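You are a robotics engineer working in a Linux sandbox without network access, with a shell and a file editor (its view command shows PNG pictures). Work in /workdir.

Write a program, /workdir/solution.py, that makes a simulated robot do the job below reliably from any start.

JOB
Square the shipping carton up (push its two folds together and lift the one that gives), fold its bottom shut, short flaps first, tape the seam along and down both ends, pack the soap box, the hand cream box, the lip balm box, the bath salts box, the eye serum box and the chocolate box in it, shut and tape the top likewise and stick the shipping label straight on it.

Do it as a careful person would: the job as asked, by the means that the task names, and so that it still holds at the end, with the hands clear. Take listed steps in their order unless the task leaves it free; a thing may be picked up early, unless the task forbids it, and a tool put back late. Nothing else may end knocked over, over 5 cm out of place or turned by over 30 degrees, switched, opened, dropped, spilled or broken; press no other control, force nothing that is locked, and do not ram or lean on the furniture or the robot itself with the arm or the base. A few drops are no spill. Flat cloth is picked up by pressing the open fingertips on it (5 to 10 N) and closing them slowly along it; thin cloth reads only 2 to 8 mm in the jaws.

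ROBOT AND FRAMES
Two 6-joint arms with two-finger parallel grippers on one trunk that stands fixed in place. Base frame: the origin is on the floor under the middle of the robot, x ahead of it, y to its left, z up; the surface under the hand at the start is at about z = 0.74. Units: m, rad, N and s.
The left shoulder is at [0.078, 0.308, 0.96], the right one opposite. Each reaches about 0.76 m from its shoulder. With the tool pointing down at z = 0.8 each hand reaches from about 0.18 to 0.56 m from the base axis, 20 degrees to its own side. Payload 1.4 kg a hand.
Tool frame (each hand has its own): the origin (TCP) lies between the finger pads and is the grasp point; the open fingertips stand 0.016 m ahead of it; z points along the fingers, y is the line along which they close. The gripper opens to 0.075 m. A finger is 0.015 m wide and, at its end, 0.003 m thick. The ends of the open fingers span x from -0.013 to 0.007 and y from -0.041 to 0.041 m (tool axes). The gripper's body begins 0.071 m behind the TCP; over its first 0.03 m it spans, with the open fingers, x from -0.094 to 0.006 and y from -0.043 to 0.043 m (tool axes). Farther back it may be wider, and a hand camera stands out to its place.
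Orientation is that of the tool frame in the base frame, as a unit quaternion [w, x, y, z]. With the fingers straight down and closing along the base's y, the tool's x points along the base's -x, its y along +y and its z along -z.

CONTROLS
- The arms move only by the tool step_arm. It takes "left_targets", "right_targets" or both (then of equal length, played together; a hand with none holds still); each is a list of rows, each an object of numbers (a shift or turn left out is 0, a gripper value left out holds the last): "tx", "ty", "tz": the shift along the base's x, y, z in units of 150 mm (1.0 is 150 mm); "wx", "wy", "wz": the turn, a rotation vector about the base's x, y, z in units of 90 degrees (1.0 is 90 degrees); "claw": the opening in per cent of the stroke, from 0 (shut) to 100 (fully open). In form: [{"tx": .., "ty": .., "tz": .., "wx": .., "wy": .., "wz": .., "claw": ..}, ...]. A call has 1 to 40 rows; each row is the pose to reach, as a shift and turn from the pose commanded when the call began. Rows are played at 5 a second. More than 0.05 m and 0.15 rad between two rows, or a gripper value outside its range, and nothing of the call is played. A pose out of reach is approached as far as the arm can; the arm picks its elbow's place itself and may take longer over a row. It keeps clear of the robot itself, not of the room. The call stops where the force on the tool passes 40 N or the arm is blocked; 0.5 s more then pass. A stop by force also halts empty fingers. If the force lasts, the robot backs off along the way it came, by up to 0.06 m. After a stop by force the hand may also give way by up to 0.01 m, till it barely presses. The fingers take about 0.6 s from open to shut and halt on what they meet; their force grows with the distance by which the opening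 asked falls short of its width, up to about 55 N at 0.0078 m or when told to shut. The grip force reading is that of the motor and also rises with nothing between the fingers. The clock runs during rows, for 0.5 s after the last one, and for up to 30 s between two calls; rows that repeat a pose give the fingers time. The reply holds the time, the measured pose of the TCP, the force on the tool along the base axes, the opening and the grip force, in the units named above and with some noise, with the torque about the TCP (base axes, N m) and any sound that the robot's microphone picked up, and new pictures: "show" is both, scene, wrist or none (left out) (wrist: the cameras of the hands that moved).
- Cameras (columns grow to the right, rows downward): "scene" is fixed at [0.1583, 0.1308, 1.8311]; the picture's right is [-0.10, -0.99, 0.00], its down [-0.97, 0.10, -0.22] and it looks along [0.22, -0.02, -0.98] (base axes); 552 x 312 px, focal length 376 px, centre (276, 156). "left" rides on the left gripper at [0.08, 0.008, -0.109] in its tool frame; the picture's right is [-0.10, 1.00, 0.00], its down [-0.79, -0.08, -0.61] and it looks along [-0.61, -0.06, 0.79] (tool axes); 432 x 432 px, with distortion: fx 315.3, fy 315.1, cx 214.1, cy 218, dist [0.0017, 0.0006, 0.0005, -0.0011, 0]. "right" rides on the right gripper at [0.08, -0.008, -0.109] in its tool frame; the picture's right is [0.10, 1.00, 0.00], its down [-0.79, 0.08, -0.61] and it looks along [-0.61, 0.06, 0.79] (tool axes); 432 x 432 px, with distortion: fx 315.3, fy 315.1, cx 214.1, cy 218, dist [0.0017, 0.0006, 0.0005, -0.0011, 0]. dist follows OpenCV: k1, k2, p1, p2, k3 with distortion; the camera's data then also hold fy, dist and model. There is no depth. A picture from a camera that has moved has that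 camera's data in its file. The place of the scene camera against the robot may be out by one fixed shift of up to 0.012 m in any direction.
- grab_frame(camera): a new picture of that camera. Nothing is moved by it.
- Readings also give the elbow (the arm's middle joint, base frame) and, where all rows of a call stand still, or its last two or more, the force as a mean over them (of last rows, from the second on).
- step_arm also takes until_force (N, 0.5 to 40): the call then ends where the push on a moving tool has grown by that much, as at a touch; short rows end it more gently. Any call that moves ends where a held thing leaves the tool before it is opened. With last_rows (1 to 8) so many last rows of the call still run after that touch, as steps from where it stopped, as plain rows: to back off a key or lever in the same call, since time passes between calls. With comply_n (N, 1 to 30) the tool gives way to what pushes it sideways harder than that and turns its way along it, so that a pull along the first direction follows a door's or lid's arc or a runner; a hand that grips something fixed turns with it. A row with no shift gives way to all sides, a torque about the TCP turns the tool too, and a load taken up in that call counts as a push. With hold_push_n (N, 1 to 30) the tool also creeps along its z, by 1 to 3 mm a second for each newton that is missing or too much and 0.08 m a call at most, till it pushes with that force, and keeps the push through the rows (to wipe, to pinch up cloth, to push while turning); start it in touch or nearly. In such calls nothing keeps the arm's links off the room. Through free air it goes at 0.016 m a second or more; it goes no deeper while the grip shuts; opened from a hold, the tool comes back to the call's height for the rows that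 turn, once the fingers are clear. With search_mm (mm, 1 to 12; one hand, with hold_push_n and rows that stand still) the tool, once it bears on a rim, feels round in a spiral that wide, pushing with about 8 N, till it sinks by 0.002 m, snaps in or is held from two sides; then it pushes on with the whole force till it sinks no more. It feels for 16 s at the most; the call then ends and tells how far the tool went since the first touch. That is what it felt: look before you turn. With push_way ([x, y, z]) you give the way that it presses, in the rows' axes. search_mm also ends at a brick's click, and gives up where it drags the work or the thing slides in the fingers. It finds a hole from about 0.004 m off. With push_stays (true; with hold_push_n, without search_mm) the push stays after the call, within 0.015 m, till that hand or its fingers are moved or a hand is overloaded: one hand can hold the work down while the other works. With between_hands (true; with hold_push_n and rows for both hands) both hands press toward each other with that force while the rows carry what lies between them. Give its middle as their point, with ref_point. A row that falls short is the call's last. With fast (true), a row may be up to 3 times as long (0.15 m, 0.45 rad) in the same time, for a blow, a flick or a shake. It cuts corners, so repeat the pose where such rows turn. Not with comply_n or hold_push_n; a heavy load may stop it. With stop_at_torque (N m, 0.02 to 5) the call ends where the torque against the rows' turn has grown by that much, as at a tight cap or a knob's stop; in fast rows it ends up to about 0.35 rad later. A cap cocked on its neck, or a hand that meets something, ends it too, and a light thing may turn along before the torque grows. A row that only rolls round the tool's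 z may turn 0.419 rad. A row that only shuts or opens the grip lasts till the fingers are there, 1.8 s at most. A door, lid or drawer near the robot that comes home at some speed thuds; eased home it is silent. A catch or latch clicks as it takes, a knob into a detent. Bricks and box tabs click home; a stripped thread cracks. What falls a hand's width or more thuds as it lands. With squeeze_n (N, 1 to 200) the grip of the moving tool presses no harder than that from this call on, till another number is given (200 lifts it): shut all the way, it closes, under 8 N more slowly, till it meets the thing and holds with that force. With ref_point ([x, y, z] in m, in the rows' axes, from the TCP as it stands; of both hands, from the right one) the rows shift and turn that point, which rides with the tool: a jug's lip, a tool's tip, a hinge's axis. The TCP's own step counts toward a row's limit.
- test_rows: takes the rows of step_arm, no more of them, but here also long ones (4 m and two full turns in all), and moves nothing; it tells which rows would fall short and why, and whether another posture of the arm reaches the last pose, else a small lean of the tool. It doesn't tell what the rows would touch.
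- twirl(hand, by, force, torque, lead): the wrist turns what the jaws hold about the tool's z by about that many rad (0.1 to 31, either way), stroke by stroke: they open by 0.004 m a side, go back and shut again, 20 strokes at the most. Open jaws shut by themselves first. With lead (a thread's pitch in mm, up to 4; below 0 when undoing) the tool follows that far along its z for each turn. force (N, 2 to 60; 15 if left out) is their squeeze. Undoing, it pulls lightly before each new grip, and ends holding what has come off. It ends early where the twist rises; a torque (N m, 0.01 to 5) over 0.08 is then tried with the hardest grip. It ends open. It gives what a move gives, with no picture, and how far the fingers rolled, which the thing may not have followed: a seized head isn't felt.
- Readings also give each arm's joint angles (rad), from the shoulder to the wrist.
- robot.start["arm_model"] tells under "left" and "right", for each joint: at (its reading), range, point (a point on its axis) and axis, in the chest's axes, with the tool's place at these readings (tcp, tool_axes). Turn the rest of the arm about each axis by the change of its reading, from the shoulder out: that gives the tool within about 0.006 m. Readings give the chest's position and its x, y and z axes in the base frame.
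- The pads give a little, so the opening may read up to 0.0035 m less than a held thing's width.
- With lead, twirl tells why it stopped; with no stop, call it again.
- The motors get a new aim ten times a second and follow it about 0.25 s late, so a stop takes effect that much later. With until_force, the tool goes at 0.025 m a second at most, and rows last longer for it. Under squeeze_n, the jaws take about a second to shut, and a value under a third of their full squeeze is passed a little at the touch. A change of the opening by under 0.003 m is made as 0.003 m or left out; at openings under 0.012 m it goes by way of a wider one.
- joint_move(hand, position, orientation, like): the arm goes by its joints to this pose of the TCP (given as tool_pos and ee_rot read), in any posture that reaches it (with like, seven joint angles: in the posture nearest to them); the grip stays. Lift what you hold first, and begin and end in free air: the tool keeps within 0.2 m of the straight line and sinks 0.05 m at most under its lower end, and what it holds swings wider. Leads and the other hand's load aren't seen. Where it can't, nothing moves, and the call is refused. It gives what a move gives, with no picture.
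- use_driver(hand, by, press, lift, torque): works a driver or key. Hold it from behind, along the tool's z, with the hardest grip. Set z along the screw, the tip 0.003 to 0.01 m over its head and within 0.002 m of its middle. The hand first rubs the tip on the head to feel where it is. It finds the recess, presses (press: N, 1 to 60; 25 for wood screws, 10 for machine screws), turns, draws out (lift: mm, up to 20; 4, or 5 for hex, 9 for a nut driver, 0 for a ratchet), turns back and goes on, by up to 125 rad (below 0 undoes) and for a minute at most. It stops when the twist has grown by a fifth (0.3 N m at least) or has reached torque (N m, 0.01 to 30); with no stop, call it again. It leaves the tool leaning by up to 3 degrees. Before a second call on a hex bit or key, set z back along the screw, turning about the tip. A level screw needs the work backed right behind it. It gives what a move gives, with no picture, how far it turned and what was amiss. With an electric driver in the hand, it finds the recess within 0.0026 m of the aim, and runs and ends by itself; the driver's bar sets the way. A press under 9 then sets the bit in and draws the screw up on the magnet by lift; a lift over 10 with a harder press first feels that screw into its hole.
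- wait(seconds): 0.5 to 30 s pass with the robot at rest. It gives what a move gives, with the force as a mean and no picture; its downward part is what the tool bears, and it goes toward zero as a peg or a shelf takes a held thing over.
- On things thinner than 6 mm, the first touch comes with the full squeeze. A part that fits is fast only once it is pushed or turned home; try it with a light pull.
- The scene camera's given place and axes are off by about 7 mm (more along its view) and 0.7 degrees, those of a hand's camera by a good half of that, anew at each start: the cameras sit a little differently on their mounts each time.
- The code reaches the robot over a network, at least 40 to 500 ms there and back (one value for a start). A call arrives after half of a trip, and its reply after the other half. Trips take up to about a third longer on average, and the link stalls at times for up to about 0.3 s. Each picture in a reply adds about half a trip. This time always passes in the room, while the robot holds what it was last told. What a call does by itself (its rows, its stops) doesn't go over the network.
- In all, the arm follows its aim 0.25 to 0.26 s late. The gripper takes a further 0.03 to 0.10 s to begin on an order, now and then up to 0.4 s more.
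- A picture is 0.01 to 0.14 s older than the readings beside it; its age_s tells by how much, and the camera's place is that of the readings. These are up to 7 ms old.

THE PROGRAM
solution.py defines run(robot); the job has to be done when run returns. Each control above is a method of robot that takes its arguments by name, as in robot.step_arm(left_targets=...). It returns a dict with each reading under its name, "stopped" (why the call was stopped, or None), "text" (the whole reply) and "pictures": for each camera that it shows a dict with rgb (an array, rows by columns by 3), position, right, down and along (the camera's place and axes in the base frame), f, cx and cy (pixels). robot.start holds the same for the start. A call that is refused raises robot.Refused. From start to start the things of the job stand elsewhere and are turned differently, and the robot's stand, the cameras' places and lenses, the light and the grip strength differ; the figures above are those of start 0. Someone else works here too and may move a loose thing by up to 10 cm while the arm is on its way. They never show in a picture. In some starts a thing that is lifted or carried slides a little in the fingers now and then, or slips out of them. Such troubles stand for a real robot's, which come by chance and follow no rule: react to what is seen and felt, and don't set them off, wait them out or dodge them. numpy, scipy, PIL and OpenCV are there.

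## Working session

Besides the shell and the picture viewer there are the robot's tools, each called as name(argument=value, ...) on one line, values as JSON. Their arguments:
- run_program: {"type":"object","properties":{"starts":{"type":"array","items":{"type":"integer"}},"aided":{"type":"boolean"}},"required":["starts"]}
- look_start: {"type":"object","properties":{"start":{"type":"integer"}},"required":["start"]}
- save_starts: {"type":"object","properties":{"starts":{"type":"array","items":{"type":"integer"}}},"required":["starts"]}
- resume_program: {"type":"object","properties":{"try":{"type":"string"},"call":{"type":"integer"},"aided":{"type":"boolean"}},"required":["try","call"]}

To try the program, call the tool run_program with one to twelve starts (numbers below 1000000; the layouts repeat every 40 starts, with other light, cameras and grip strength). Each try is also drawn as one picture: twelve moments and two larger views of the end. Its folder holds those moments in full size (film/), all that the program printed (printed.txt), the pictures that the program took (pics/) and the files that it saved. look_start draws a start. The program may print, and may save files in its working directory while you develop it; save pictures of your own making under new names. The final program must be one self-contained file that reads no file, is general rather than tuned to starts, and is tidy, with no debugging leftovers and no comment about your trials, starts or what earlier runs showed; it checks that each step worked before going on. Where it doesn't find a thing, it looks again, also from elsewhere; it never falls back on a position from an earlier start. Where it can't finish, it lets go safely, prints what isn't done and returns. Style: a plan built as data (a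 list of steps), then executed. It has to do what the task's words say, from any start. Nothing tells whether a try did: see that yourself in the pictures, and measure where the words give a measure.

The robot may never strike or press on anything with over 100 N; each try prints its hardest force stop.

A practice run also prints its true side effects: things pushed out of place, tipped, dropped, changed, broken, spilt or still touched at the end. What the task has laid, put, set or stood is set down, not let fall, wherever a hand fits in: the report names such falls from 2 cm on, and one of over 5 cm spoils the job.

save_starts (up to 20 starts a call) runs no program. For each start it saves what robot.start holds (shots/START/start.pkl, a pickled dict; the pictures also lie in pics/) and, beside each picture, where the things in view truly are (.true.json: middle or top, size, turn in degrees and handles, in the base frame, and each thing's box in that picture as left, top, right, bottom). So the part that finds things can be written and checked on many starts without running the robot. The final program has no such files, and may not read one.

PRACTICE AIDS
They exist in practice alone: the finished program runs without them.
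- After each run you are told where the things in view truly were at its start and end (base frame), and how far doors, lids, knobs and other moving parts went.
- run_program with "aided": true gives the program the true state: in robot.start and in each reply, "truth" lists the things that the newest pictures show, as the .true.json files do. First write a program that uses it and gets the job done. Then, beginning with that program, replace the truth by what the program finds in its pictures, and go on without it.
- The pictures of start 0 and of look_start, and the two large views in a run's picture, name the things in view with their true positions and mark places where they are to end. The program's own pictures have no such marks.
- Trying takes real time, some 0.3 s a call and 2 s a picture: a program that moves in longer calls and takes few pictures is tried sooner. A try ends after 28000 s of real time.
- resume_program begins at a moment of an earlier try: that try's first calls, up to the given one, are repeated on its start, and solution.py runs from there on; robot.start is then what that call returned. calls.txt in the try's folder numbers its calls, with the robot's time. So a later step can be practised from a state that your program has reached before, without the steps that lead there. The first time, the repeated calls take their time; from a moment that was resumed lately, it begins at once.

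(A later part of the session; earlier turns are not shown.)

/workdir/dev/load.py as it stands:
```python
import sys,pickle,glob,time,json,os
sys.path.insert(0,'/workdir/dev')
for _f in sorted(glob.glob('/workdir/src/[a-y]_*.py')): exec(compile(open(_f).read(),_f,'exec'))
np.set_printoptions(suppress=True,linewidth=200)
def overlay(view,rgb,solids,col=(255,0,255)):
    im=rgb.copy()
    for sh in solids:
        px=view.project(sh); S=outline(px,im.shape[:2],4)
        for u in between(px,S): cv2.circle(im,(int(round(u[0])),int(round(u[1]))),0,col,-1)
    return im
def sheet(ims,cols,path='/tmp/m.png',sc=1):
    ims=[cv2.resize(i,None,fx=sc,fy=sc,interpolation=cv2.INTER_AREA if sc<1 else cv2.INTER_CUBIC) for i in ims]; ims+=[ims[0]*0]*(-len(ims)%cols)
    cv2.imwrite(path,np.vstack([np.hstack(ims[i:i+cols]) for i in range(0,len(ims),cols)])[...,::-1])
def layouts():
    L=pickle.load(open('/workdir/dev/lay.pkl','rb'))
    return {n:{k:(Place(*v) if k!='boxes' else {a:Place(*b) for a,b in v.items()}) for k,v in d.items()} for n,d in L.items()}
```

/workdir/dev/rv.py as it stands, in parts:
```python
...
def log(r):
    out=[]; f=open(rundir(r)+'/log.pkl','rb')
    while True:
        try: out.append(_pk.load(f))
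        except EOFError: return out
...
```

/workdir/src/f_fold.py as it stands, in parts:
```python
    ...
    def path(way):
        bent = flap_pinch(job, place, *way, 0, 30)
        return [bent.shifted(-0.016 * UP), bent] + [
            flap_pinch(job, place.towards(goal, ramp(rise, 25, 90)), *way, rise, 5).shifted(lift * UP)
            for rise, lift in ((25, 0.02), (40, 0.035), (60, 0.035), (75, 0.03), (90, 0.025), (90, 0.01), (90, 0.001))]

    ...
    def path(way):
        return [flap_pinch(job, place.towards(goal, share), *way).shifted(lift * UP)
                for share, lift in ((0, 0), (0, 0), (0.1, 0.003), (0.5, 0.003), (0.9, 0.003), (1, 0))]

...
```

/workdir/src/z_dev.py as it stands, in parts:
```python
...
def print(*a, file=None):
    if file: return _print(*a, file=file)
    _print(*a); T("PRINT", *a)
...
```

```bash
cd /workdir; cat src/a_base.py src/b_rig.py
```

```text
"""Make up a shipping carton, pack it, tape it and label it, with two arms.

The arms' readings are off by some degrees, so the program first calibrates each arm
against the flat carton and then plans in true coordinates.  The joints are springs of
known stiffness: a force is exerted by commanding a pose beyond the one to stand at.
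Things are found by fitting their known shapes to the hand cameras' pictures.

Lengths are in metres, forces in newtons, joint angles in radians, all other angles in degrees.
"""
import itertools
import math
from collections import namedtuple

import cv2
import numpy as np
from scipy.optimize import least_squares
from scipy.spatial.transform import Rotation

HANDS = ("left", "right")
SIDE = {"left": 1, "right": -1}
TABLE = 0.74


class Trouble(Exception):
    """A step did not go as it should."""


# ---------------------------------------------------------------- geometry

def V(*values):
    return np.array(values, float)


def unit(v):
    return v / (np.linalg.norm(v) + 1e-12)


def cosd(angle):
    return math.cos(math.radians(angle))


def sind(angle):
    return math.sin(math.radians(angle))


def wrap(angle, period=360):
    return (angle + period / 2) % period - period / 2


def mix(a, b, share):
    return a + (b - a) * share


def ramp(x, zero, one):
    return np.clip((x - zero) / (one - zero), 0, 1)


def rotation(vector):
    return cv2.Rodrigues(np.array(vector, float))[0]


def rotation_vector(R):
    return Rotation.from_matrix(R).as_rotvec()


def Rx(angle):
    return rotation((math.radians(angle), 0, 0))


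def Ry(angle):
    return rotation((0, math.radians(angle), 0))


def Rz(angle):
    return rotation((0, 0, math.radians(angle)))


def frame(z, y):
    """Axes with this z, and with y as near to the given one as can be."""
    z = unit(z)
    y = unit(y - z * (y @ z))
    return np.stack([np.cross(y, z), y, z], 1)


ZERO, UP = V(0, 0, 0), V(0, 0, 1)
DOWN = Ry(180)


class Place(namedtuple("Place", "x y yaw raised", defaults=[0.0])):
    """Where a thing stands; called with a point in the thing's own axes, it gives that point."""

    def __call__(self, x=0.0, y=0.0, z=0.0):
        return self.carry(V(x, y, z))

    @property
    def axes(self):
        return Rz(self.yaw)

    def carry(self, points):
        return points @ self.axes.T + V(self.x, self.y, self.raised)

    def towards(self, other, share):
        return Place(*mix(V(*self), V(*other), share))

    def distance(self, other):
        return math.hypot(self.x - other.x, self.y - other.y)


# ---------------------------------------------------------------- the arms

SHOULDER_OUT, UPPER_ARM, FOREARM, ELBOW_ZERO = 0.02, 0.264, 0.2523, -0.240
WRIST, TOOL_AHEAD, TOOL_ASIDE = 0.074, 0.1664, 0.044
LOWEST = V(-2.571, -1.524, 0.5, -1.524, 0.047, -2.047)
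HIGHEST = V(3.007, 2.047, 3.042, 1.524, 3.095, 2.047)
STIFFNESS = V(80, 80, 80, 10, 10, 10)
TIP = V(0, 0, 0.016)
STROKE = 0.075
CAMERA_EDGE = np.array([(0.1, y, z) for y in (-0.02, 0.02) for z in (-0.1, -0.135)])
HOME = V(0.55, -0.55, 1.85, 1.5, 1.57, 0)
AHEAD = V(0, 0.15, 1.8, 1.19, 1.57, 0)
# How far the joint zeros, the base (shift, turn) and the camera (shift, turn) may be off.
ERROR_SPREAD = np.repeat([0.014, 0.05, 0.015, 0.006, 0.005, 0.006], 3)


class Aim(namedtuple("Aim", "position R ref wrench claw")):
    """A pose of the TCP, the tool point that matters, the wrench to exert, and the opening."""

    @property
    def point(self):
        return self.position + self.R @ self.ref

    def shifted(self, by):
        return self._replace(position=self.position + by)

    def towards(self, other, share):
        R = rotation(rotation_vector(other.R @ self.R.T) * share) @ self.R
        point = mix(self.position + self.R @ other.ref, other.point, share)
        return other._replace(position=point - R @ other.ref, R=R, wrench=mix(self.wrench, other.wrench, share))


def aim(point, R, force=ZERO, ref=TIP, claw=None):
    """The tool point ref stands at this point and pushes with this force."""
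    return Aim(point - R @ ref, R, ref, np.r_[force, np.cross(R @ ref, force)], claw)


def clear_of_shelf(target):
    """The same aim, pitched back as far as the camera needs to miss the shelf that carries the arms."""
    point, R = target.point, target.R
    for _ in range(40):
        corners = point + (CAMERA_EDGE - target.ref) @ R.T
        if not ((corners[:, 0] < 0.19) & (corners[:, 2] < 0.905)).any():
            break
        R = Ry(1) @ R
    return target._replace(position=point - R @ target.ref, R=R)


class Arm:
    """One arm's geometry, and how far its readings are off."""

    def __init__(self, name):
        self.name, self.side = name, SIDE[name]
        self.base = V(0.06, 0.3 * self.side, 0.9602)
        self.error = np.zeros(len(ERROR_SPREAD))
        self.camera = V(0.08, 0.008 * self.side, -0.109)
        self.sight = unit(V(-0.33, 0, 0.94))
        self.shade = None

    def chain(self, q):
        """The pose that these readings claim, and each joint's axis with a point on it."""
        heading, bend, roll = -self.side * q[0], self.side * (q[4] - math.pi / 2), -self.side * q[5]
        out = V(math.cos(heading), math.sin(heading), 0)
        across = V(-out[1], out[0], 0)

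        def link(angle):
            return math.sin(angle) * out + math.cos(angle) * UP

        shoulder = self.base + SHOULDER_OUT * out
        elbow = shoulder + UPPER_ARM * link(q[1])
        wrist = elbow + FOREARM * link(q[1] + q[2] + ELBOW_ZERO)
        pitch = q[1] + q[2] + q[3]
        hand = wrist + WRIST * link(pitch)
        x0 = link(pitch + math.pi / 2)
        z = math.cos(bend) * link(pitch) + math.sin(bend) * across
        y0 = math.cos(bend) * across - math.sin(bend) * link(pitch)
        x, y = math.cos(roll) * x0 + math.sin(roll) * y0, math.cos(roll) * y0 - math.sin(roll) * x0
        axes = [-self.side * UP, across, across, across, -self.side * x0, -self.side * z]
        points = [self.base, shoulder, elbow, wrist, hand, hand]
        return hand + TOOL_AHEAD * z + TOOL_ASIDE * x, np.array([x, y, z]).T, np.array(axes), np.array(points)

    def jacobian(self, q, ref=ZERO):
        p, R, axes, points = self.chain(q + self.error[:6])
        return np.vstack([np.cross(axes, p + R @ ref - points).T, axes.T])

    def pose(self, q, error=None):
        """Where the tool truly is at these readings."""
        error = self.error if error is None else error
        p, R = self.chain(q + error[:6])[:2]
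        turn = rotation(error[9:12])
        return self.base + error[6:9] + turn @ (p - self.base), turn @ R

    def joints(self, p, R):
        """The readings at which the tool truly has this pose, whatever the joints' limits."""
        turn = rotation(self.error[9:12]).T
        R = turn @ R
        x, z = R[:, 0], R[:, 2]
        hand = turn @ (p - self.base - self.error[6:9]) - TOOL_AHEAD * z - TOOL_ASIDE * x
        heading = math.atan2(hand[1], hand[0])
        out = V(math.cos(heading), math.sin(heading), 0)
        bend = math.asin(np.clip(z @ V(-out[1], out[0], 0), -1, 1))
        pitch = (math.atan2(z @ out, z[2]) + 1.14) % (2 * math.pi) - 1.14
        x0 = math.cos(pitch) * out - math.sin(pitch) * UP
        roll = math.atan2(x @ np.cross(z, x0), x @ x0)
        r, h = hand @ out - SHOULDER_OUT - WRIST * math.sin(pitch), hand[2] - WRIST * math.cos(pitch)
        elbow = math.acos(np.clip((r * r + h * h - UPPER_ARM ** 2 - FOREARM ** 2) / (2 * UPPER_ARM * FOREARM), -1, 1))
        q1 = math.atan2(r, h) - math.atan2(FOREARM * math.sin(elbow), UPPER_ARM + FOREARM * math.cos(elbow))
        q2 = elbow - ELBOW_ZERO
        return V(-self.side * heading, q1, q2, pitch - q1 - q2, math.pi / 2 + self.side * bend,
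                 -self.side * roll) - self.error[:6]

    def margin(self, target):
        """How far the joints are from their limits at this aim."""
        q = self.joints(target.position, target.R)
        return min((q - LOWEST).min(), (HIGHEST - q).min())

    def solve(self, target):
        """Readings to stand at and to command.  Where a joint or the room runs out, the tool's lean gives way."""
        target = clear_of_shelf(target)
        q = self.joints(target.position, target.R)
        spring = self.jacobian(np.clip(q, LOWEST, HIGHEST)).T @ target.wrench / STIFFNESS
        low, high = np.maximum(LOWEST, LOWEST - spring), np.minimum(HIGHEST, HIGHEST - spring)
        if ((q < low) | (q > high)).any():
            weights = V(1, 1, 1, 0.025, 0.025, 0.025)

            def misses(at):
                p, R = self.pose(at)
                return weights * np.r_[p + R @ target.ref - target.point, rotation_vector(R @ target.R.T)]

            q = least_squares(misses, np.clip(q, low + 0.001, high - 0.001), bounds=(low, high), ftol=1e-5, max_nfev=30,
                              jac=lambda at: weights[:, None] * self.jacobian(at, target.ref)).x
        return q, q + spring

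    def gaze(self, eye, target, roll=0):
        """An aim with the camera near eye, the target in its clear view, and the wrist so rolled."""
        def misses(q):
            p, R = self.pose(q)
            camera = p + R @ self.camera
            return np.r_[camera - eye, unit(target - camera) - R @ self.sight, 0.05 * (q[5] - math.radians(roll))]

        first = V(-self.side * math.atan2(*(target - self.base)[1::-1]), 0, 1.6, 1.2, 1.57, math.radians(roll))
        q = least_squares(misses, np.clip(first, LOWEST + 0.01, HIGHEST - 0.01), bounds=(LOWEST, HIGHEST), ftol=1e-4).x
        return aim(*self.pose(q), ref=ZERO, claw=STROKE)


class Rig:
    """The robot, moved in true coordinates."""

    def __init__(self, robot):
        self.robot, self.reading = robot, dict(robot.start)
        self.arms = {hand: Arm(hand) for hand in HANDS}
        self.aims, self.commanded = {}, {}
        self.heard, self.adrift = "", False
        for hand in HANDS:
            self.forget(hand)

    def take(self, reply):
        self.reading.update(reply)
        self.heard += " ".join(line for line in reply["text"].split("\n") if "heard" in line)
        return reply

    def read_pose(self, hand):
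        w, x, y, z = self.reading[hand + "_ee_rot"]
        return V(*self.reading[hand + "_tool_pos"]), Rotation.from_quat([x, y, z, w]).as_matrix()

    def q(self, hand):
        return np.delete(self.reading[hand + "_joint angles"], 2)

    def pose(self, hand):
        return self.arms[hand].pose(self.q(hand))

    def point(self, hand, ref=TIP):
        p, R = self.pose(hand)
        return p + R @ ref

    def opening(self, hand):
        return self.reading[hand + "_opening"]

    def forget(self, hand):
        """Take the hand to be commanded to where it is, as it is after a stop."""
        self.commanded[hand] = self.read_pose(hand)
        self.aims[hand] = aim(*self.pose(hand), ref=ZERO)

    def resume(self):
        """After a stop the commands are known only roughly: give them anew, once the hands are in free air."""
        for hand in HANDS:
            p, R = self.commanded[hand]
            x, y, z, w = Rotation.from_matrix(R).as_quat().tolist()
            self.take(self.robot.joint_move(hand=hand, position=p.tolist(), orientation=[w, x, y, z],
                                            like=list(self.reading[hand + "_joint angles"])))
        self.adrift = False

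    def play(self, paths, **options):
        """Play one aim a row for each hand.  Returns why the robot stopped, if it did."""
        poses = {hand: [self.commanded[hand] + (self.aims[hand],)] for hand in paths}
        for targets in zip(*paths.values()):
            new = {hand: self.arms[hand].chain(self.arms[hand].solve(target)[1])[:2] + (target,)
                   for hand, target in zip(paths, targets)}
            legs = {hand: (poses[hand][-1], new[hand][0] - poses[hand][-1][0],
                           rotation_vector(new[hand][1] @ poses[hand][-1][1].T)) for hand in paths}
            count = max(max(1, math.ceil(np.linalg.norm(shift) / 0.048), math.ceil(np.linalg.norm(turn) / 0.145))
                        for _, shift, turn in legs.values())
            for hand, ((p, R, _), shift, turn) in legs.items():
                poses[hand] += [(p + shift * k / count, rotation(turn * k / count) @ R, new[hand][2])
                                for k in range(1, count + 1)]
        for first, last in calls([sum(np.linalg.norm(pose[2].wrench) for pose in row) for row in zip(*poses.values())]):
            rows = {hand + "_targets": [self.row(hand, *pose) for pose in poses[hand][first:last + 1]] for hand in paths}
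            reply = self.take(self.robot.step_arm(**rows, **options))
            if reply["stopped"] or "out of reach" in reply["text"]:
                self.adrift = True
                for hand in HANDS:
                    self.forget(hand)
                return reply["stopped"] or "out of reach"
            for hand in paths:
                p, R, target = poses[hand][last]
                self.commanded[hand], self.aims[hand] = (p, R), target._replace(claw=None)
        return None

    def row(self, hand, p, R, target):
        p0, R0 = self.commanded[hand]
        values = np.r_[(p - p0) / 0.15, rotation_vector(R @ R0.T) / (math.pi / 2)]
        row = dict(zip(("tx", "ty", "tz", "wx", "wy", "wz"), map(float, values)))
        if target.claw is not None:
            row["claw"] = float(np.clip(100 * target.claw / STROKE, 0, 100))
        return row

    def move(self, *stages, step=0.012, may_stop=False, **options):
        """Take the hands in straight lines through stages: dicts of an aim for each hand.

        A stage may set its own "step" (metres a row) and "hold" (rows to stay there).
        """
        hands = [hand for hand in HANDS if any(hand in stage for stage in stages)]
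        now, paths = dict(self.aims), {hand: [] for hand in hands}
        for stage in stages:
            goal = {hand: stage.get(hand, now[hand]) for hand in hands}
            count = max(rows_between(now[hand], goal[hand], stage.get("step", step)) for hand in hands)
            for hand in hands:
                paths[hand] += [now[hand].towards(goal[hand], k / count) for k in range(1, count + 1)]
                paths[hand] += [goal[hand]] * stage.get("hold", 0)
            now.update(goal)
        stopped = self.play(paths, **options)
        if stopped and not may_stop:
            raise Trouble(f"the move was stopped: {stopped}")
        return stopped

    def go(self, hand, *targets, **options):
        return self.move(*({hand: target} for target in targets), **options)

    def swing(self, **goals):
        """Take the hands through free air by turning their joints evenly."""
        ends = {hand: [self.arms[hand].solve(target)[0] for target in (self.aims[hand], goal)]
                for hand, goal in goals.items()}
        count = max(1 + int(np.abs(last - first).max() / 0.09) for first, last in ends.values())
        paths = {}
        for hand, goal in goals.items():
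            paths[hand] = []
            for share in np.arange(1, count) / count:
                p, R = self.arms[hand].pose(mix(*ends[hand], share))
                paths[hand].append(self.aims[hand].towards(goal, share)._replace(position=p, R=R))
            paths[hand].append(goal)
        stopped = self.play(paths)
        if stopped:
            raise Trouble(f"the move was stopped: {stopped}")
        if self.adrift:
            self.resume()

    def grip(self, hand, opening, **options):
        self.move({hand: self.aims[hand]._replace(claw=opening), "hold": 2}, **options)

    def settle(self, **targets):
        """Correct the commands by what the hands trail, so that they stand at these aims, unless something holds them off."""
        for _ in range(2):
            misses = {hand: target.point - self.point(hand, target.ref) for hand, target in targets.items()}
            if 0.0015 < max(map(np.linalg.norm, misses.values())) < 0.01:
                self.move({hand: self.aims[hand].shifted(miss) for hand, miss in misses.items()})

    def wait(self, seconds):
        self.take(self.robot.wait(seconds=seconds))

    def home(self, hand):
        return aim(*self.arms[hand].pose(HOME), ref=ZERO, claw=STROKE)

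    def view(self, hand):
        picture = self.take(self.robot.grab_frame(camera=hand))["pictures"][hand]
        return View(picture, self.arms[hand], self.q(hand), self.read_pose(hand))


def calls(loads):
    """First and last row of each call.  A call that ends under a heavy load counts as blocked, so cut at light ones."""
    first = 1
    while first < len(loads):
        last = len(loads) - 1
        if last - first >= 40:
            last = min(range(first + 39, first + 9, -1), key=lambda row: max(loads[row], 8))
        yield first, last
        first = last + 1


def rows_between(a, b, step):
    way = np.linalg.norm(b.point - a.position - a.R @ b.ref)
    turn = np.linalg.norm(rotation_vector(b.R @ a.R.T))
    return max(1, math.ceil(way / step), math.ceil(turn / 0.12), math.ceil(np.linalg.norm((b.wrench - a.wrench)[:3]) / 4))
```

```bash
cd /workdir; python3 - <<'E'
import pickle,sys
sys.path.insert(0,'dev')
f=open('runs/086_start13/log.pkl','rb'); L=[]
while True:
    try: L.append(pickle.load(f))
    except EOFError: break
for r in L:
    if r.get('truth'):
        for t in r['truth']:
            if 'gun' in t['name'] or 'label' in t['name']: print(r['n'],t)
E
cat dev/rv.py; cat src/e_job.py; python3 -c "
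from PIL import Image
im=Image.open('runs/086_start13/film/11_737s.png'); print(im.size); im.crop((250,120,520,330)).resize((1080,840),Image.LANCZOS).save('/tmp/m.png')"
```

```text
308 {'name': 'shipping label', 'centre': [0.47, -0.41, 0.815], 'size': [0.076, 0.114, 0.0], 'yaw': -90.0, 'tilt': 0, 'foot_top_z': [0.814, 0.816]}
308 {'name': 'blue tape gun', 'centre': [0.358, -0.255, 0.769], 'size': [0.307, 0.125, 0.058], 'yaw': -79.0, 'tilt': 0, 'foot_top_z': [0.74, 0.798], 'handles': [[0.323, -0.166, 0.769]]}
309 {'name': 'shipping label', 'centre': [0.47, -0.41, 0.815], 'size': [0.076, 0.114, 0.0], 'yaw': -90.0, 'tilt': 0, 'foot_top_z': [0.814, 0.816]}
309 {'name': 'blue tape gun', 'centre': [0.358, -0.255, 0.769], 'size': [0.307, 0.125, 0.058], 'yaw': -79.0, 'tilt': 0, 'foot_top_z': [0.74, 0.798], 'handles': [[0.323, -0.166, 0.769]]}
310 {'name': 'shipping label', 'centre': [0.47, -0.41, 0.815], 'size': [0.076, 0.114, 0.0], 'yaw': -90.0, 'tilt': 0, 'foot_top_z': [0.814, 0.816]}
310 {'name': 'blue tape gun', 'centre': [0.358, -0.255, 0.769], 'size': [0.307, 0.125, 0.058], 'yaw': -79.0, 'tilt': 0, 'foot_top_z': [0.74, 0.798], 'handles': [[0.323, -0.166, 0.769]]}
311 {'name': 'shipping label', 'centre': [0.47, -0.41, 0.815], 'size': [0.076, 0.114, 0.0], 'yaw': -90.0, 'tilt': 0, 'foot_top_z': [0.814, 0.816]}
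311 {'name': 'blue tape gun', 'centre': [0.358, -0.255, 0.769], 'size': [0.307, 0.125, 0.058], 'yaw': -79.0, 'tilt': 0, 'foot_top_z': [0.74, 0.798], 'handles': [[0.323, -0.166, 0.769]]}
312 {'name': 'shipping label', 'centre': [0.47, -0.41, 0.815], 'size': [0.076, 0.114, 0.0], 'yaw': -90.0, 'tilt': 0, 'foot_top_z': [0.814, 0.816]}
312 {'name': 'blue tape gun', 'centre': [0.358, -0.255, 0.769], 'size': [0.307, 0.125, 0.058], 'yaw': -79.0, 'tilt': 0, 'foot_top_z': [0.74, 0.798], 'handles': [[0.323, -0.166, 0.769]]}
313 {'name': 'shipping label', 'centre': [0.47, -0.41, 0.815], 'size': [0.076, 0.114, 0.0], 'yaw': -90.0, 'tilt': 0, 'foot_top_z': [0.814, 0.816]}
313 {'name': 'blue tape gun', 'centre': [0.358, -0.255, 0.769], 'size': [0.307, 0.125, 0.058], 'yaw': -79.0, 'tilt': 0, 'foot_top_z': [0.74, 0.798], 'handles': [[0.323, -0.166, 0.769]]}
314 {'name': 'shipping label', 'centre': [0.47, -0.41, 0.815], 'size': [0.076, 0.114, 0.0], 'yaw': -90.0, 'tilt': 0, 'foot_top_z': [0.814, 0.816]}
314 {'name': 'blue tape gun', 'centre': [0.357, -0.255, 0.769], 'size': [0.307, 0.125, 0.058], 'yaw': -78.0, 'tilt': 0, 'foot_top_z': [0.74, 0.798], 'handles': [[0.321, -0.167, 0.769]]}
315 {'name': 'shipping label', 'centre': [0.47, -0.41, 0.815], 'size': [0.076, 0.114, 0.0], 'yaw': -90.0, 'tilt': 0, 'foot_top_z': [0.814, 0.816]}
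315 {'name': 'blue tape gun', 'centre': [0.353, -0.255, 0.808], 'size': [0.307, 0.125, 0.058], 'yaw': -79.0, 'tilt': 0, 'foot_top_z': [0.779, 0.837], 'handles': [[0.318, -0.167, 0.808]]}
316 {'name': 'shipping label', 'centre': [0.47, -0.41, 0.815], 'size': [0.076, 0.114, 0.0], 'yaw': -90.0, 'tilt': 0, 'foot_top_z': [0.814, 0.816]}
316 {'name': 'blue tape gun', 'centre': [0.356, -0.253, 1.028], 'size': [0.307, 0.125, 0.058], 'yaw': -79.0, 'tilt': 0, 'foot_top_z': [0.999, 1.058], 'handles': [[0.32, -0.165, 1.028]]}
317 {'name': 'shipping label', 'centre': [0.47, -0.41, 0.815], 'size': [0.076, 0.114, 0.0], 'yaw': -90.0, 'tilt': 0, 'foot_top_z': [0.814, 0.816]}
317 {'name': 'blue tape gun', 'centre': [0.468, -0.268, 1.09], 'size': [0.307, 0.125, 0.058], 'yaw': 92.0, 'tilt': 90, 'foot_top_z': [0.933, 1.247], 'handles': [[0.465, -0.257, 1.184]]}
318 {'name': 'shipping label', 'centre': [0.47, -0.41, 0.815], 'size': [0.076, 0.114, 0.0], 'yaw': -90.0, 'tilt': 0, 'foot_top_z': [0.814, 0.816]}
318 {'name': 'blue tape gun', 'centre': [0.479, -0.228, 0.934], 'size': [0.307, 0.125, 0.058], 'yaw': 103.0, 'tilt': 90, 'foot_top_z': [0.772, 1.097], 'handles': [[0.487, -0.264, 1.022]]}
319 {'name': 'shipping label', 'centre': [0.47, -0.41, 0.815], 'size': [0.076, 0.114, 0.0], 'yaw': -90.0, 'tilt': 0, 'foot_top_z': [0.814, 0.816]}
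319 {'name': 'blue tape gun', 'centre': [0.479, -0.223, 0.841], 'size': [0.307, 0.125, 0.058], 'yaw': 103.0, 'tilt': 90, 'foot_top_z': [0.692, 0.991], 'handles': [[0.493, -0.279, 0.917]]}
320 {'name': 'shipping label', 'centre': [0.47, -0.41, 0.815], 'size': [0.076, 0.114, 0.0], 'yaw': -90.0, 'tilt': 0, 'foot_top_z': [0.814, 0.816]}
320 {'name': 'blue tape gun', 'centre': [0.47, -0.199, 0.887], 'size': [0.307, 0.125, 0.058], 'yaw': 104.0, 'tilt': 90, 'foot_top_z': [0.739, 1.035], 'handles': [[0.484, -0.256, 0.961]]}
321 {'name': 'shipping label', 'centre': [0.47, -0.41, 0.815], 'size': [0.076, 0.114, 0.0], 'yaw': -90.0, 'tilt': 0, 'foot_top_z': [0.814, 0.816]}
321 {'name': 'blue tape gun', 'centre': [0.479, -0.215, 0.843], 'size': [0.307, 0.125, 0.058], 'yaw': 103.0, 'tilt': 90, 'foot_top_z': [0.695, 0.992], 'handles': [[0.492, -0.272, 0.919]]}
322 {'name': 'shipping label', 'centre': [0.47, -0.41, 0.815], 'size': [0.076, 0.114, 0.0], 'yaw': -90.0, 'tilt': 0, 'foot_top_z': [0.814, 0.816]}
322 {'name': 'blue tape gun', 'centre': [0.468, -0.199, 0.886], 'size': [0.307, 0.125, 0.058], 'yaw': 104.0, 'tilt': 90, 'foot_top_z': [0.738, 1.034], 'handles': [[0.483, -0.256, 0.96]]}
323 {'name': 'shipping label', 'centre': [0.47, -0.41, 0.815], 'size': [0.076, 0.114, 0.0], 'yaw': -90.0, 'tilt': 0, 'foot_top_z': [0.814, 0.816]}
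323 {'name': 'blue tape gun', 'centre': [0.477, -0.214, 0.842], 'size': [0.307, 0.125, 0.058], 'yaw': 104.0, 'tilt': 90, 'foot_top_z': [0.693, 0.99], 'handles': [[0.491, -0.27, 0.917]]}
324 {'name': 'shipping label', 'centre': [0.47, -0.41, 0.815], 'size': [0.076, 0.114, 0.0], 'yaw': -90.0, 'tilt': 0, 'foot_top_z': [0.814, 0.816]}
324 {'name': 'blue tape gun', 'centre': [0.469, -0.198, 0.888], 'size': [0.307, 0.125, 0.058], 'yaw': 105.0, 'tilt': 90, 'foot_top_z': [0.739, 1.036], 'handles': [[0.484, -0.254, 0.963]]}
325 {'name': 'shipping label', 'centre': [0.47, -0.41, 0.815], 'size': [0.076, 0.114, 0.0], 'yaw': -90.0, 'tilt': 0, 'foot_top_z': [0.814, 0.816]}
325 {'name': 'blue tape gun', 'centre': [0.478, -0.213, 0.84], 'size': [0.307, 0.125, 0.058], 'yaw': 104.0, 'tilt': 90, 'foot_top_z': [0.691, 0.989], 'handles': [[0.492, -0.27, 0.915]]}
"""views of a run, rebuilt offline with the calibrated arms of its state file"""
exec(open('/workdir/dev/load.py').read())
import pickle as _pk, io as _io, zlib as _zl, base64 as _b64
class _U(_pk.Unpickler):
    def persistent_load(s,n): return None if n=='SPY' else globals()[n]
def rundir(r):
    a,_,st=str(r).partition('_'); return glob.glob(f'/workdir/runs/{int(a):03d}_start{st or "*"}')[0]
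def state(r,k=None):
    d=rundir(r); fs=sorted(glob.glob(d+'/state_*.txt'),key=lambda f:int(f.split('_')[-1][:-4])); f=fs[-1] if k is None else f'{d}/state_{k}.txt'
    return _U(_io.BytesIO(_zl.decompress(_b64.b64decode(open(f).read().split()[2])))).load()[2]
def log(r):
    out=[]; f=open(rundir(r)+'/log.pkl','rb')
    while True:
        try: out.append(_pk.load(f))
        except EOFError: return out
def views(r,job=None):
    """dict n -> (view, rgb, truth)"""
    d=rundir(r); job=job or state(r); L=log(r); files=sorted(glob.glob(d+'/pics/*.png')); files=[f for f in files if not os.path.basename(f).startswith('000')]
    grabs=[]; rd={}
    for e in L:
        rd.update(e)
        if e['call']=='grab_frame': grabs.append(dict(rd))
    files=files[-len(grabs):]; out={}
    for f,e in zip(files,grabs):
        h=f[:-4].split('_')[-1]
        if h=='scene': continue
        pic=json.load(open(f[:-4]+'.json')); pic['rgb']=cv2.imread(f)[...,::-1].copy()
        w,x,y,z=e[h+'_ee_rot']; v=View(pic,job.rig.arms[h],np.delete(e[h+'_joint angles'],2),(V(*e[h+'_tool_pos']),Rotation.from_quat([x,y,z,w]).as_matrix())); v.rgb=pic['rgb']; v.truth=e.get('truth'); v.file=f; out[e['n']]=v
    return out
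# ---------------------------------------------------------------- looking over the bench

# Camera places and wrist rolls that together tell an arm's errors apart; y is for the left arm.
CALIBRATION_VIEWS = [((0.30, 0.28, 1.08), 35), ((0.46, 0.35, 1.10), 100), ((0.45, 0.35, 1.03), -100),
                     ((0.24, 0.43, 1.08), -100), ((0.20, 0.21, 1.21), -100)]
BOX_REGION, GUN_REGION = (0.15, 0.78, 0.05, 0.66), (0.15, 0.7, -0.6, 0.0)


class Job:
    """The robot, and what is known of the things."""

    def __init__(self, robot):
        self.rig = Rig(robot)
        self.flat = self.carton = self.label = self.gun = self.gun_home = self.spot = self.bench = self.grasp = None
        self.hinge = HINGE_BOTTOM_UP
        self.boxes = {}


class Grasp(namedtuple("Grasp", "axes at level")):
    """The tool's axes and TCP in a thing's own axes, and the height of their origin when it lies on the table."""

    def aim(self, point, axes, ref=ZERO, force=ZERO, weight=GUN_WEIGHT):
        """The thing has these axes, and its point ref stands at this point and pushes with this force."""
        target = aim(point, axes @ self.axes, force, self.axes.T @ (ref - self.at))
        return target._replace(wrench=target.wrench + weight * np.r_[UP, np.cross(axes @ (GUN_MIDDLE - self.at), UP)])

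    def lying(self, place, up=0, weight=0):
        return self.aim(place(*self.at) + (self.level + up) * UP, place.axes, self.at, weight=weight)


def look(rig, **gazes):
    """A picture from each hand, given its camera's place, what to look at, and the wrist's roll."""
    rig.swing(**{hand: rig.arms[hand].gaze(*gaze) for hand, gaze in gazes.items()})
    return [rig.view(hand) for hand in gazes]


def mirrored(hand, point):
    return V(point[0], SIDE[hand] * point[1], point[2])


def around(place, reach):
    return place.x - reach, place.x + reach, place.y - reach, place.y + reach


def found(fit, count, share=0.6):
    return fit.count >= count and fit.share >= share


def look_for_flat(job):
    rig = job.rig
    rig.swing(**{hand: rig.home(hand) for hand in HANDS})
    views = [rig.view(hand) for hand in HANDS]
    for y in (0.1, -0.15, None):
        fit = find_flat(views)
        if found(fit, 30, 0.12):
            job.flat = Place(fit.x[0], fit.x[1], wrap(fit.x[2], 180))
            return views
        if y is not None:
            views = look(rig, **{hand: (mirrored(hand, (0.28, 0.25, 1.15)), V(0.42, y, TABLE)) for hand in HANDS})
    raise Trouble("the flat carton is not to be seen")


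def calibrate(job):
    views = look_for_flat(job)
    for stations in zip(CALIBRATION_VIEWS, CALIBRATION_VIEWS[::-1]):
        views += look(job.rig, **{hand: (mirrored(hand, eye), job.flat(z=TABLE), roll)
                                  for hand, (eye, roll) in zip(HANDS, stations)})
    fit = fit_arms(views, job.flat)
    if not found(fit, 500, 0.85):
        raise Trouble("the views of the flat carton do not agree")
    job.flat = Place(*fit.x[:3])


def take_stock(job):
    """Find the boxes, the tape gun and the label, and choose where to work."""
    middle, left, right = job.flat(0.02, 0, TABLE), [], []
    for back, aside, ahead in ((0.2, 0, -0.07), (0.17, -0.1, 0.08), (0.25, 0.08, 0), (0.1, 0, 0.12), (0.2, -0.05, -0.15)):
        targets = {"left": middle + V(ahead, 0.33, 0), "right": middle + V(ahead / 2 - 0.02, -0.37, 0.03)}
        views = look(job.rig, **{hand: (target + V(ahead / -2 - back, SIDE[hand] * aside, 0.36), target)
                                 for hand, target in targets.items()})
        left.append(views[0])
        right.append(views[1])
        if len(left) < 2:
            continue
        boxes = {box.name: find_box(left, box, BOX_REGION) for box in BOXES}
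        gun, label = find_gun(right, GUN_REGION), find_label(right, GUN_REGION)
        if all(found(fit, 30) for fit in (*boxes.values(), gun, label)):
            break
    else:
        raise Trouble("not all the things are to be seen")
    job.boxes = {name: Place(*fit.x[:2], wrap(fit.x[2], 180)) for name, fit in boxes.items()}
    job.gun = job.gun_home = Place(*gun.x)
    job.label = Place(*label.x)
    xs, ys, _, _ = np.transpose(list(job.boxes.values()))
    job.bench = max(xs.min(), 0.31), xs.max(), max(ys.max(), min(ys.mean() + 0.17, 0.5))
    nearest = min(place.y for place in job.boxes.values() if place.x < 0.55)
    job.spot = Place(0.412, np.clip(max(nearest - 0.245, job.gun.y + 0.29), 0.035, 0.095), 15)


def look_at_carton(job, flaps=None, hands=HANDS):
    """Find the carton anew.  Each flap may lean as flaps tells, or still about as it did."""
    old, views = job.carton, []
    leans = [[new, mix(was, new, 0.25)][:1 + (abs(new - was) > 20)] for was, new in zip(old.flaps, flaps or old.flaps)]
    guesses = [old._replace(flaps=guess) for guess in itertools.product(*leans)]
    for back, aside, height, roll in ((0.17, 0.21, 0.33, -60), (0.1, 0.26, 0.27, -35), (0.21, 0.17, 0.39, -50)):
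        target = old.place(z=job.hinge - 0.04)
        views += look(job.rig, **{hand: (target + mirrored(hand, (-back, aside, height)), target, roll) for hand in hands})
        if len(views) < 2:
            continue
        for far in (False, True):
            fits = [find_carton(views, job.hinge, guess, far) for guess in guesses]
            fit = max(fits, key=lambda fit: fit.share + 0.08 * (fit is fits[0]))
            if found(fit, 120, 0.62):
                job.carton = Carton(Place(*fit.x[:2], wrap(fit.x[2], 180)), fit.x[3], tuple(fit.x[4:]), old.lying)
                return views
    raise Trouble("the carton does not stand as it should")


def watch_carton(job):
    """Follow the carton with the right camera, while the left hand is at work."""
    target = job.spot(0, -0.03, job.hinge - 0.04)
    fit = find_carton(look(job.rig, right=(target + V(-0.14, -0.27, 0.33), target, -50)), job.hinge, job.carton)
    if found(fit, 70, 0.62):
        job.carton = job.carton._replace(place=Place(*fit.x[:3]))
    else:
        look_at_carton(job, hands=["right"])


(640, 400)
```

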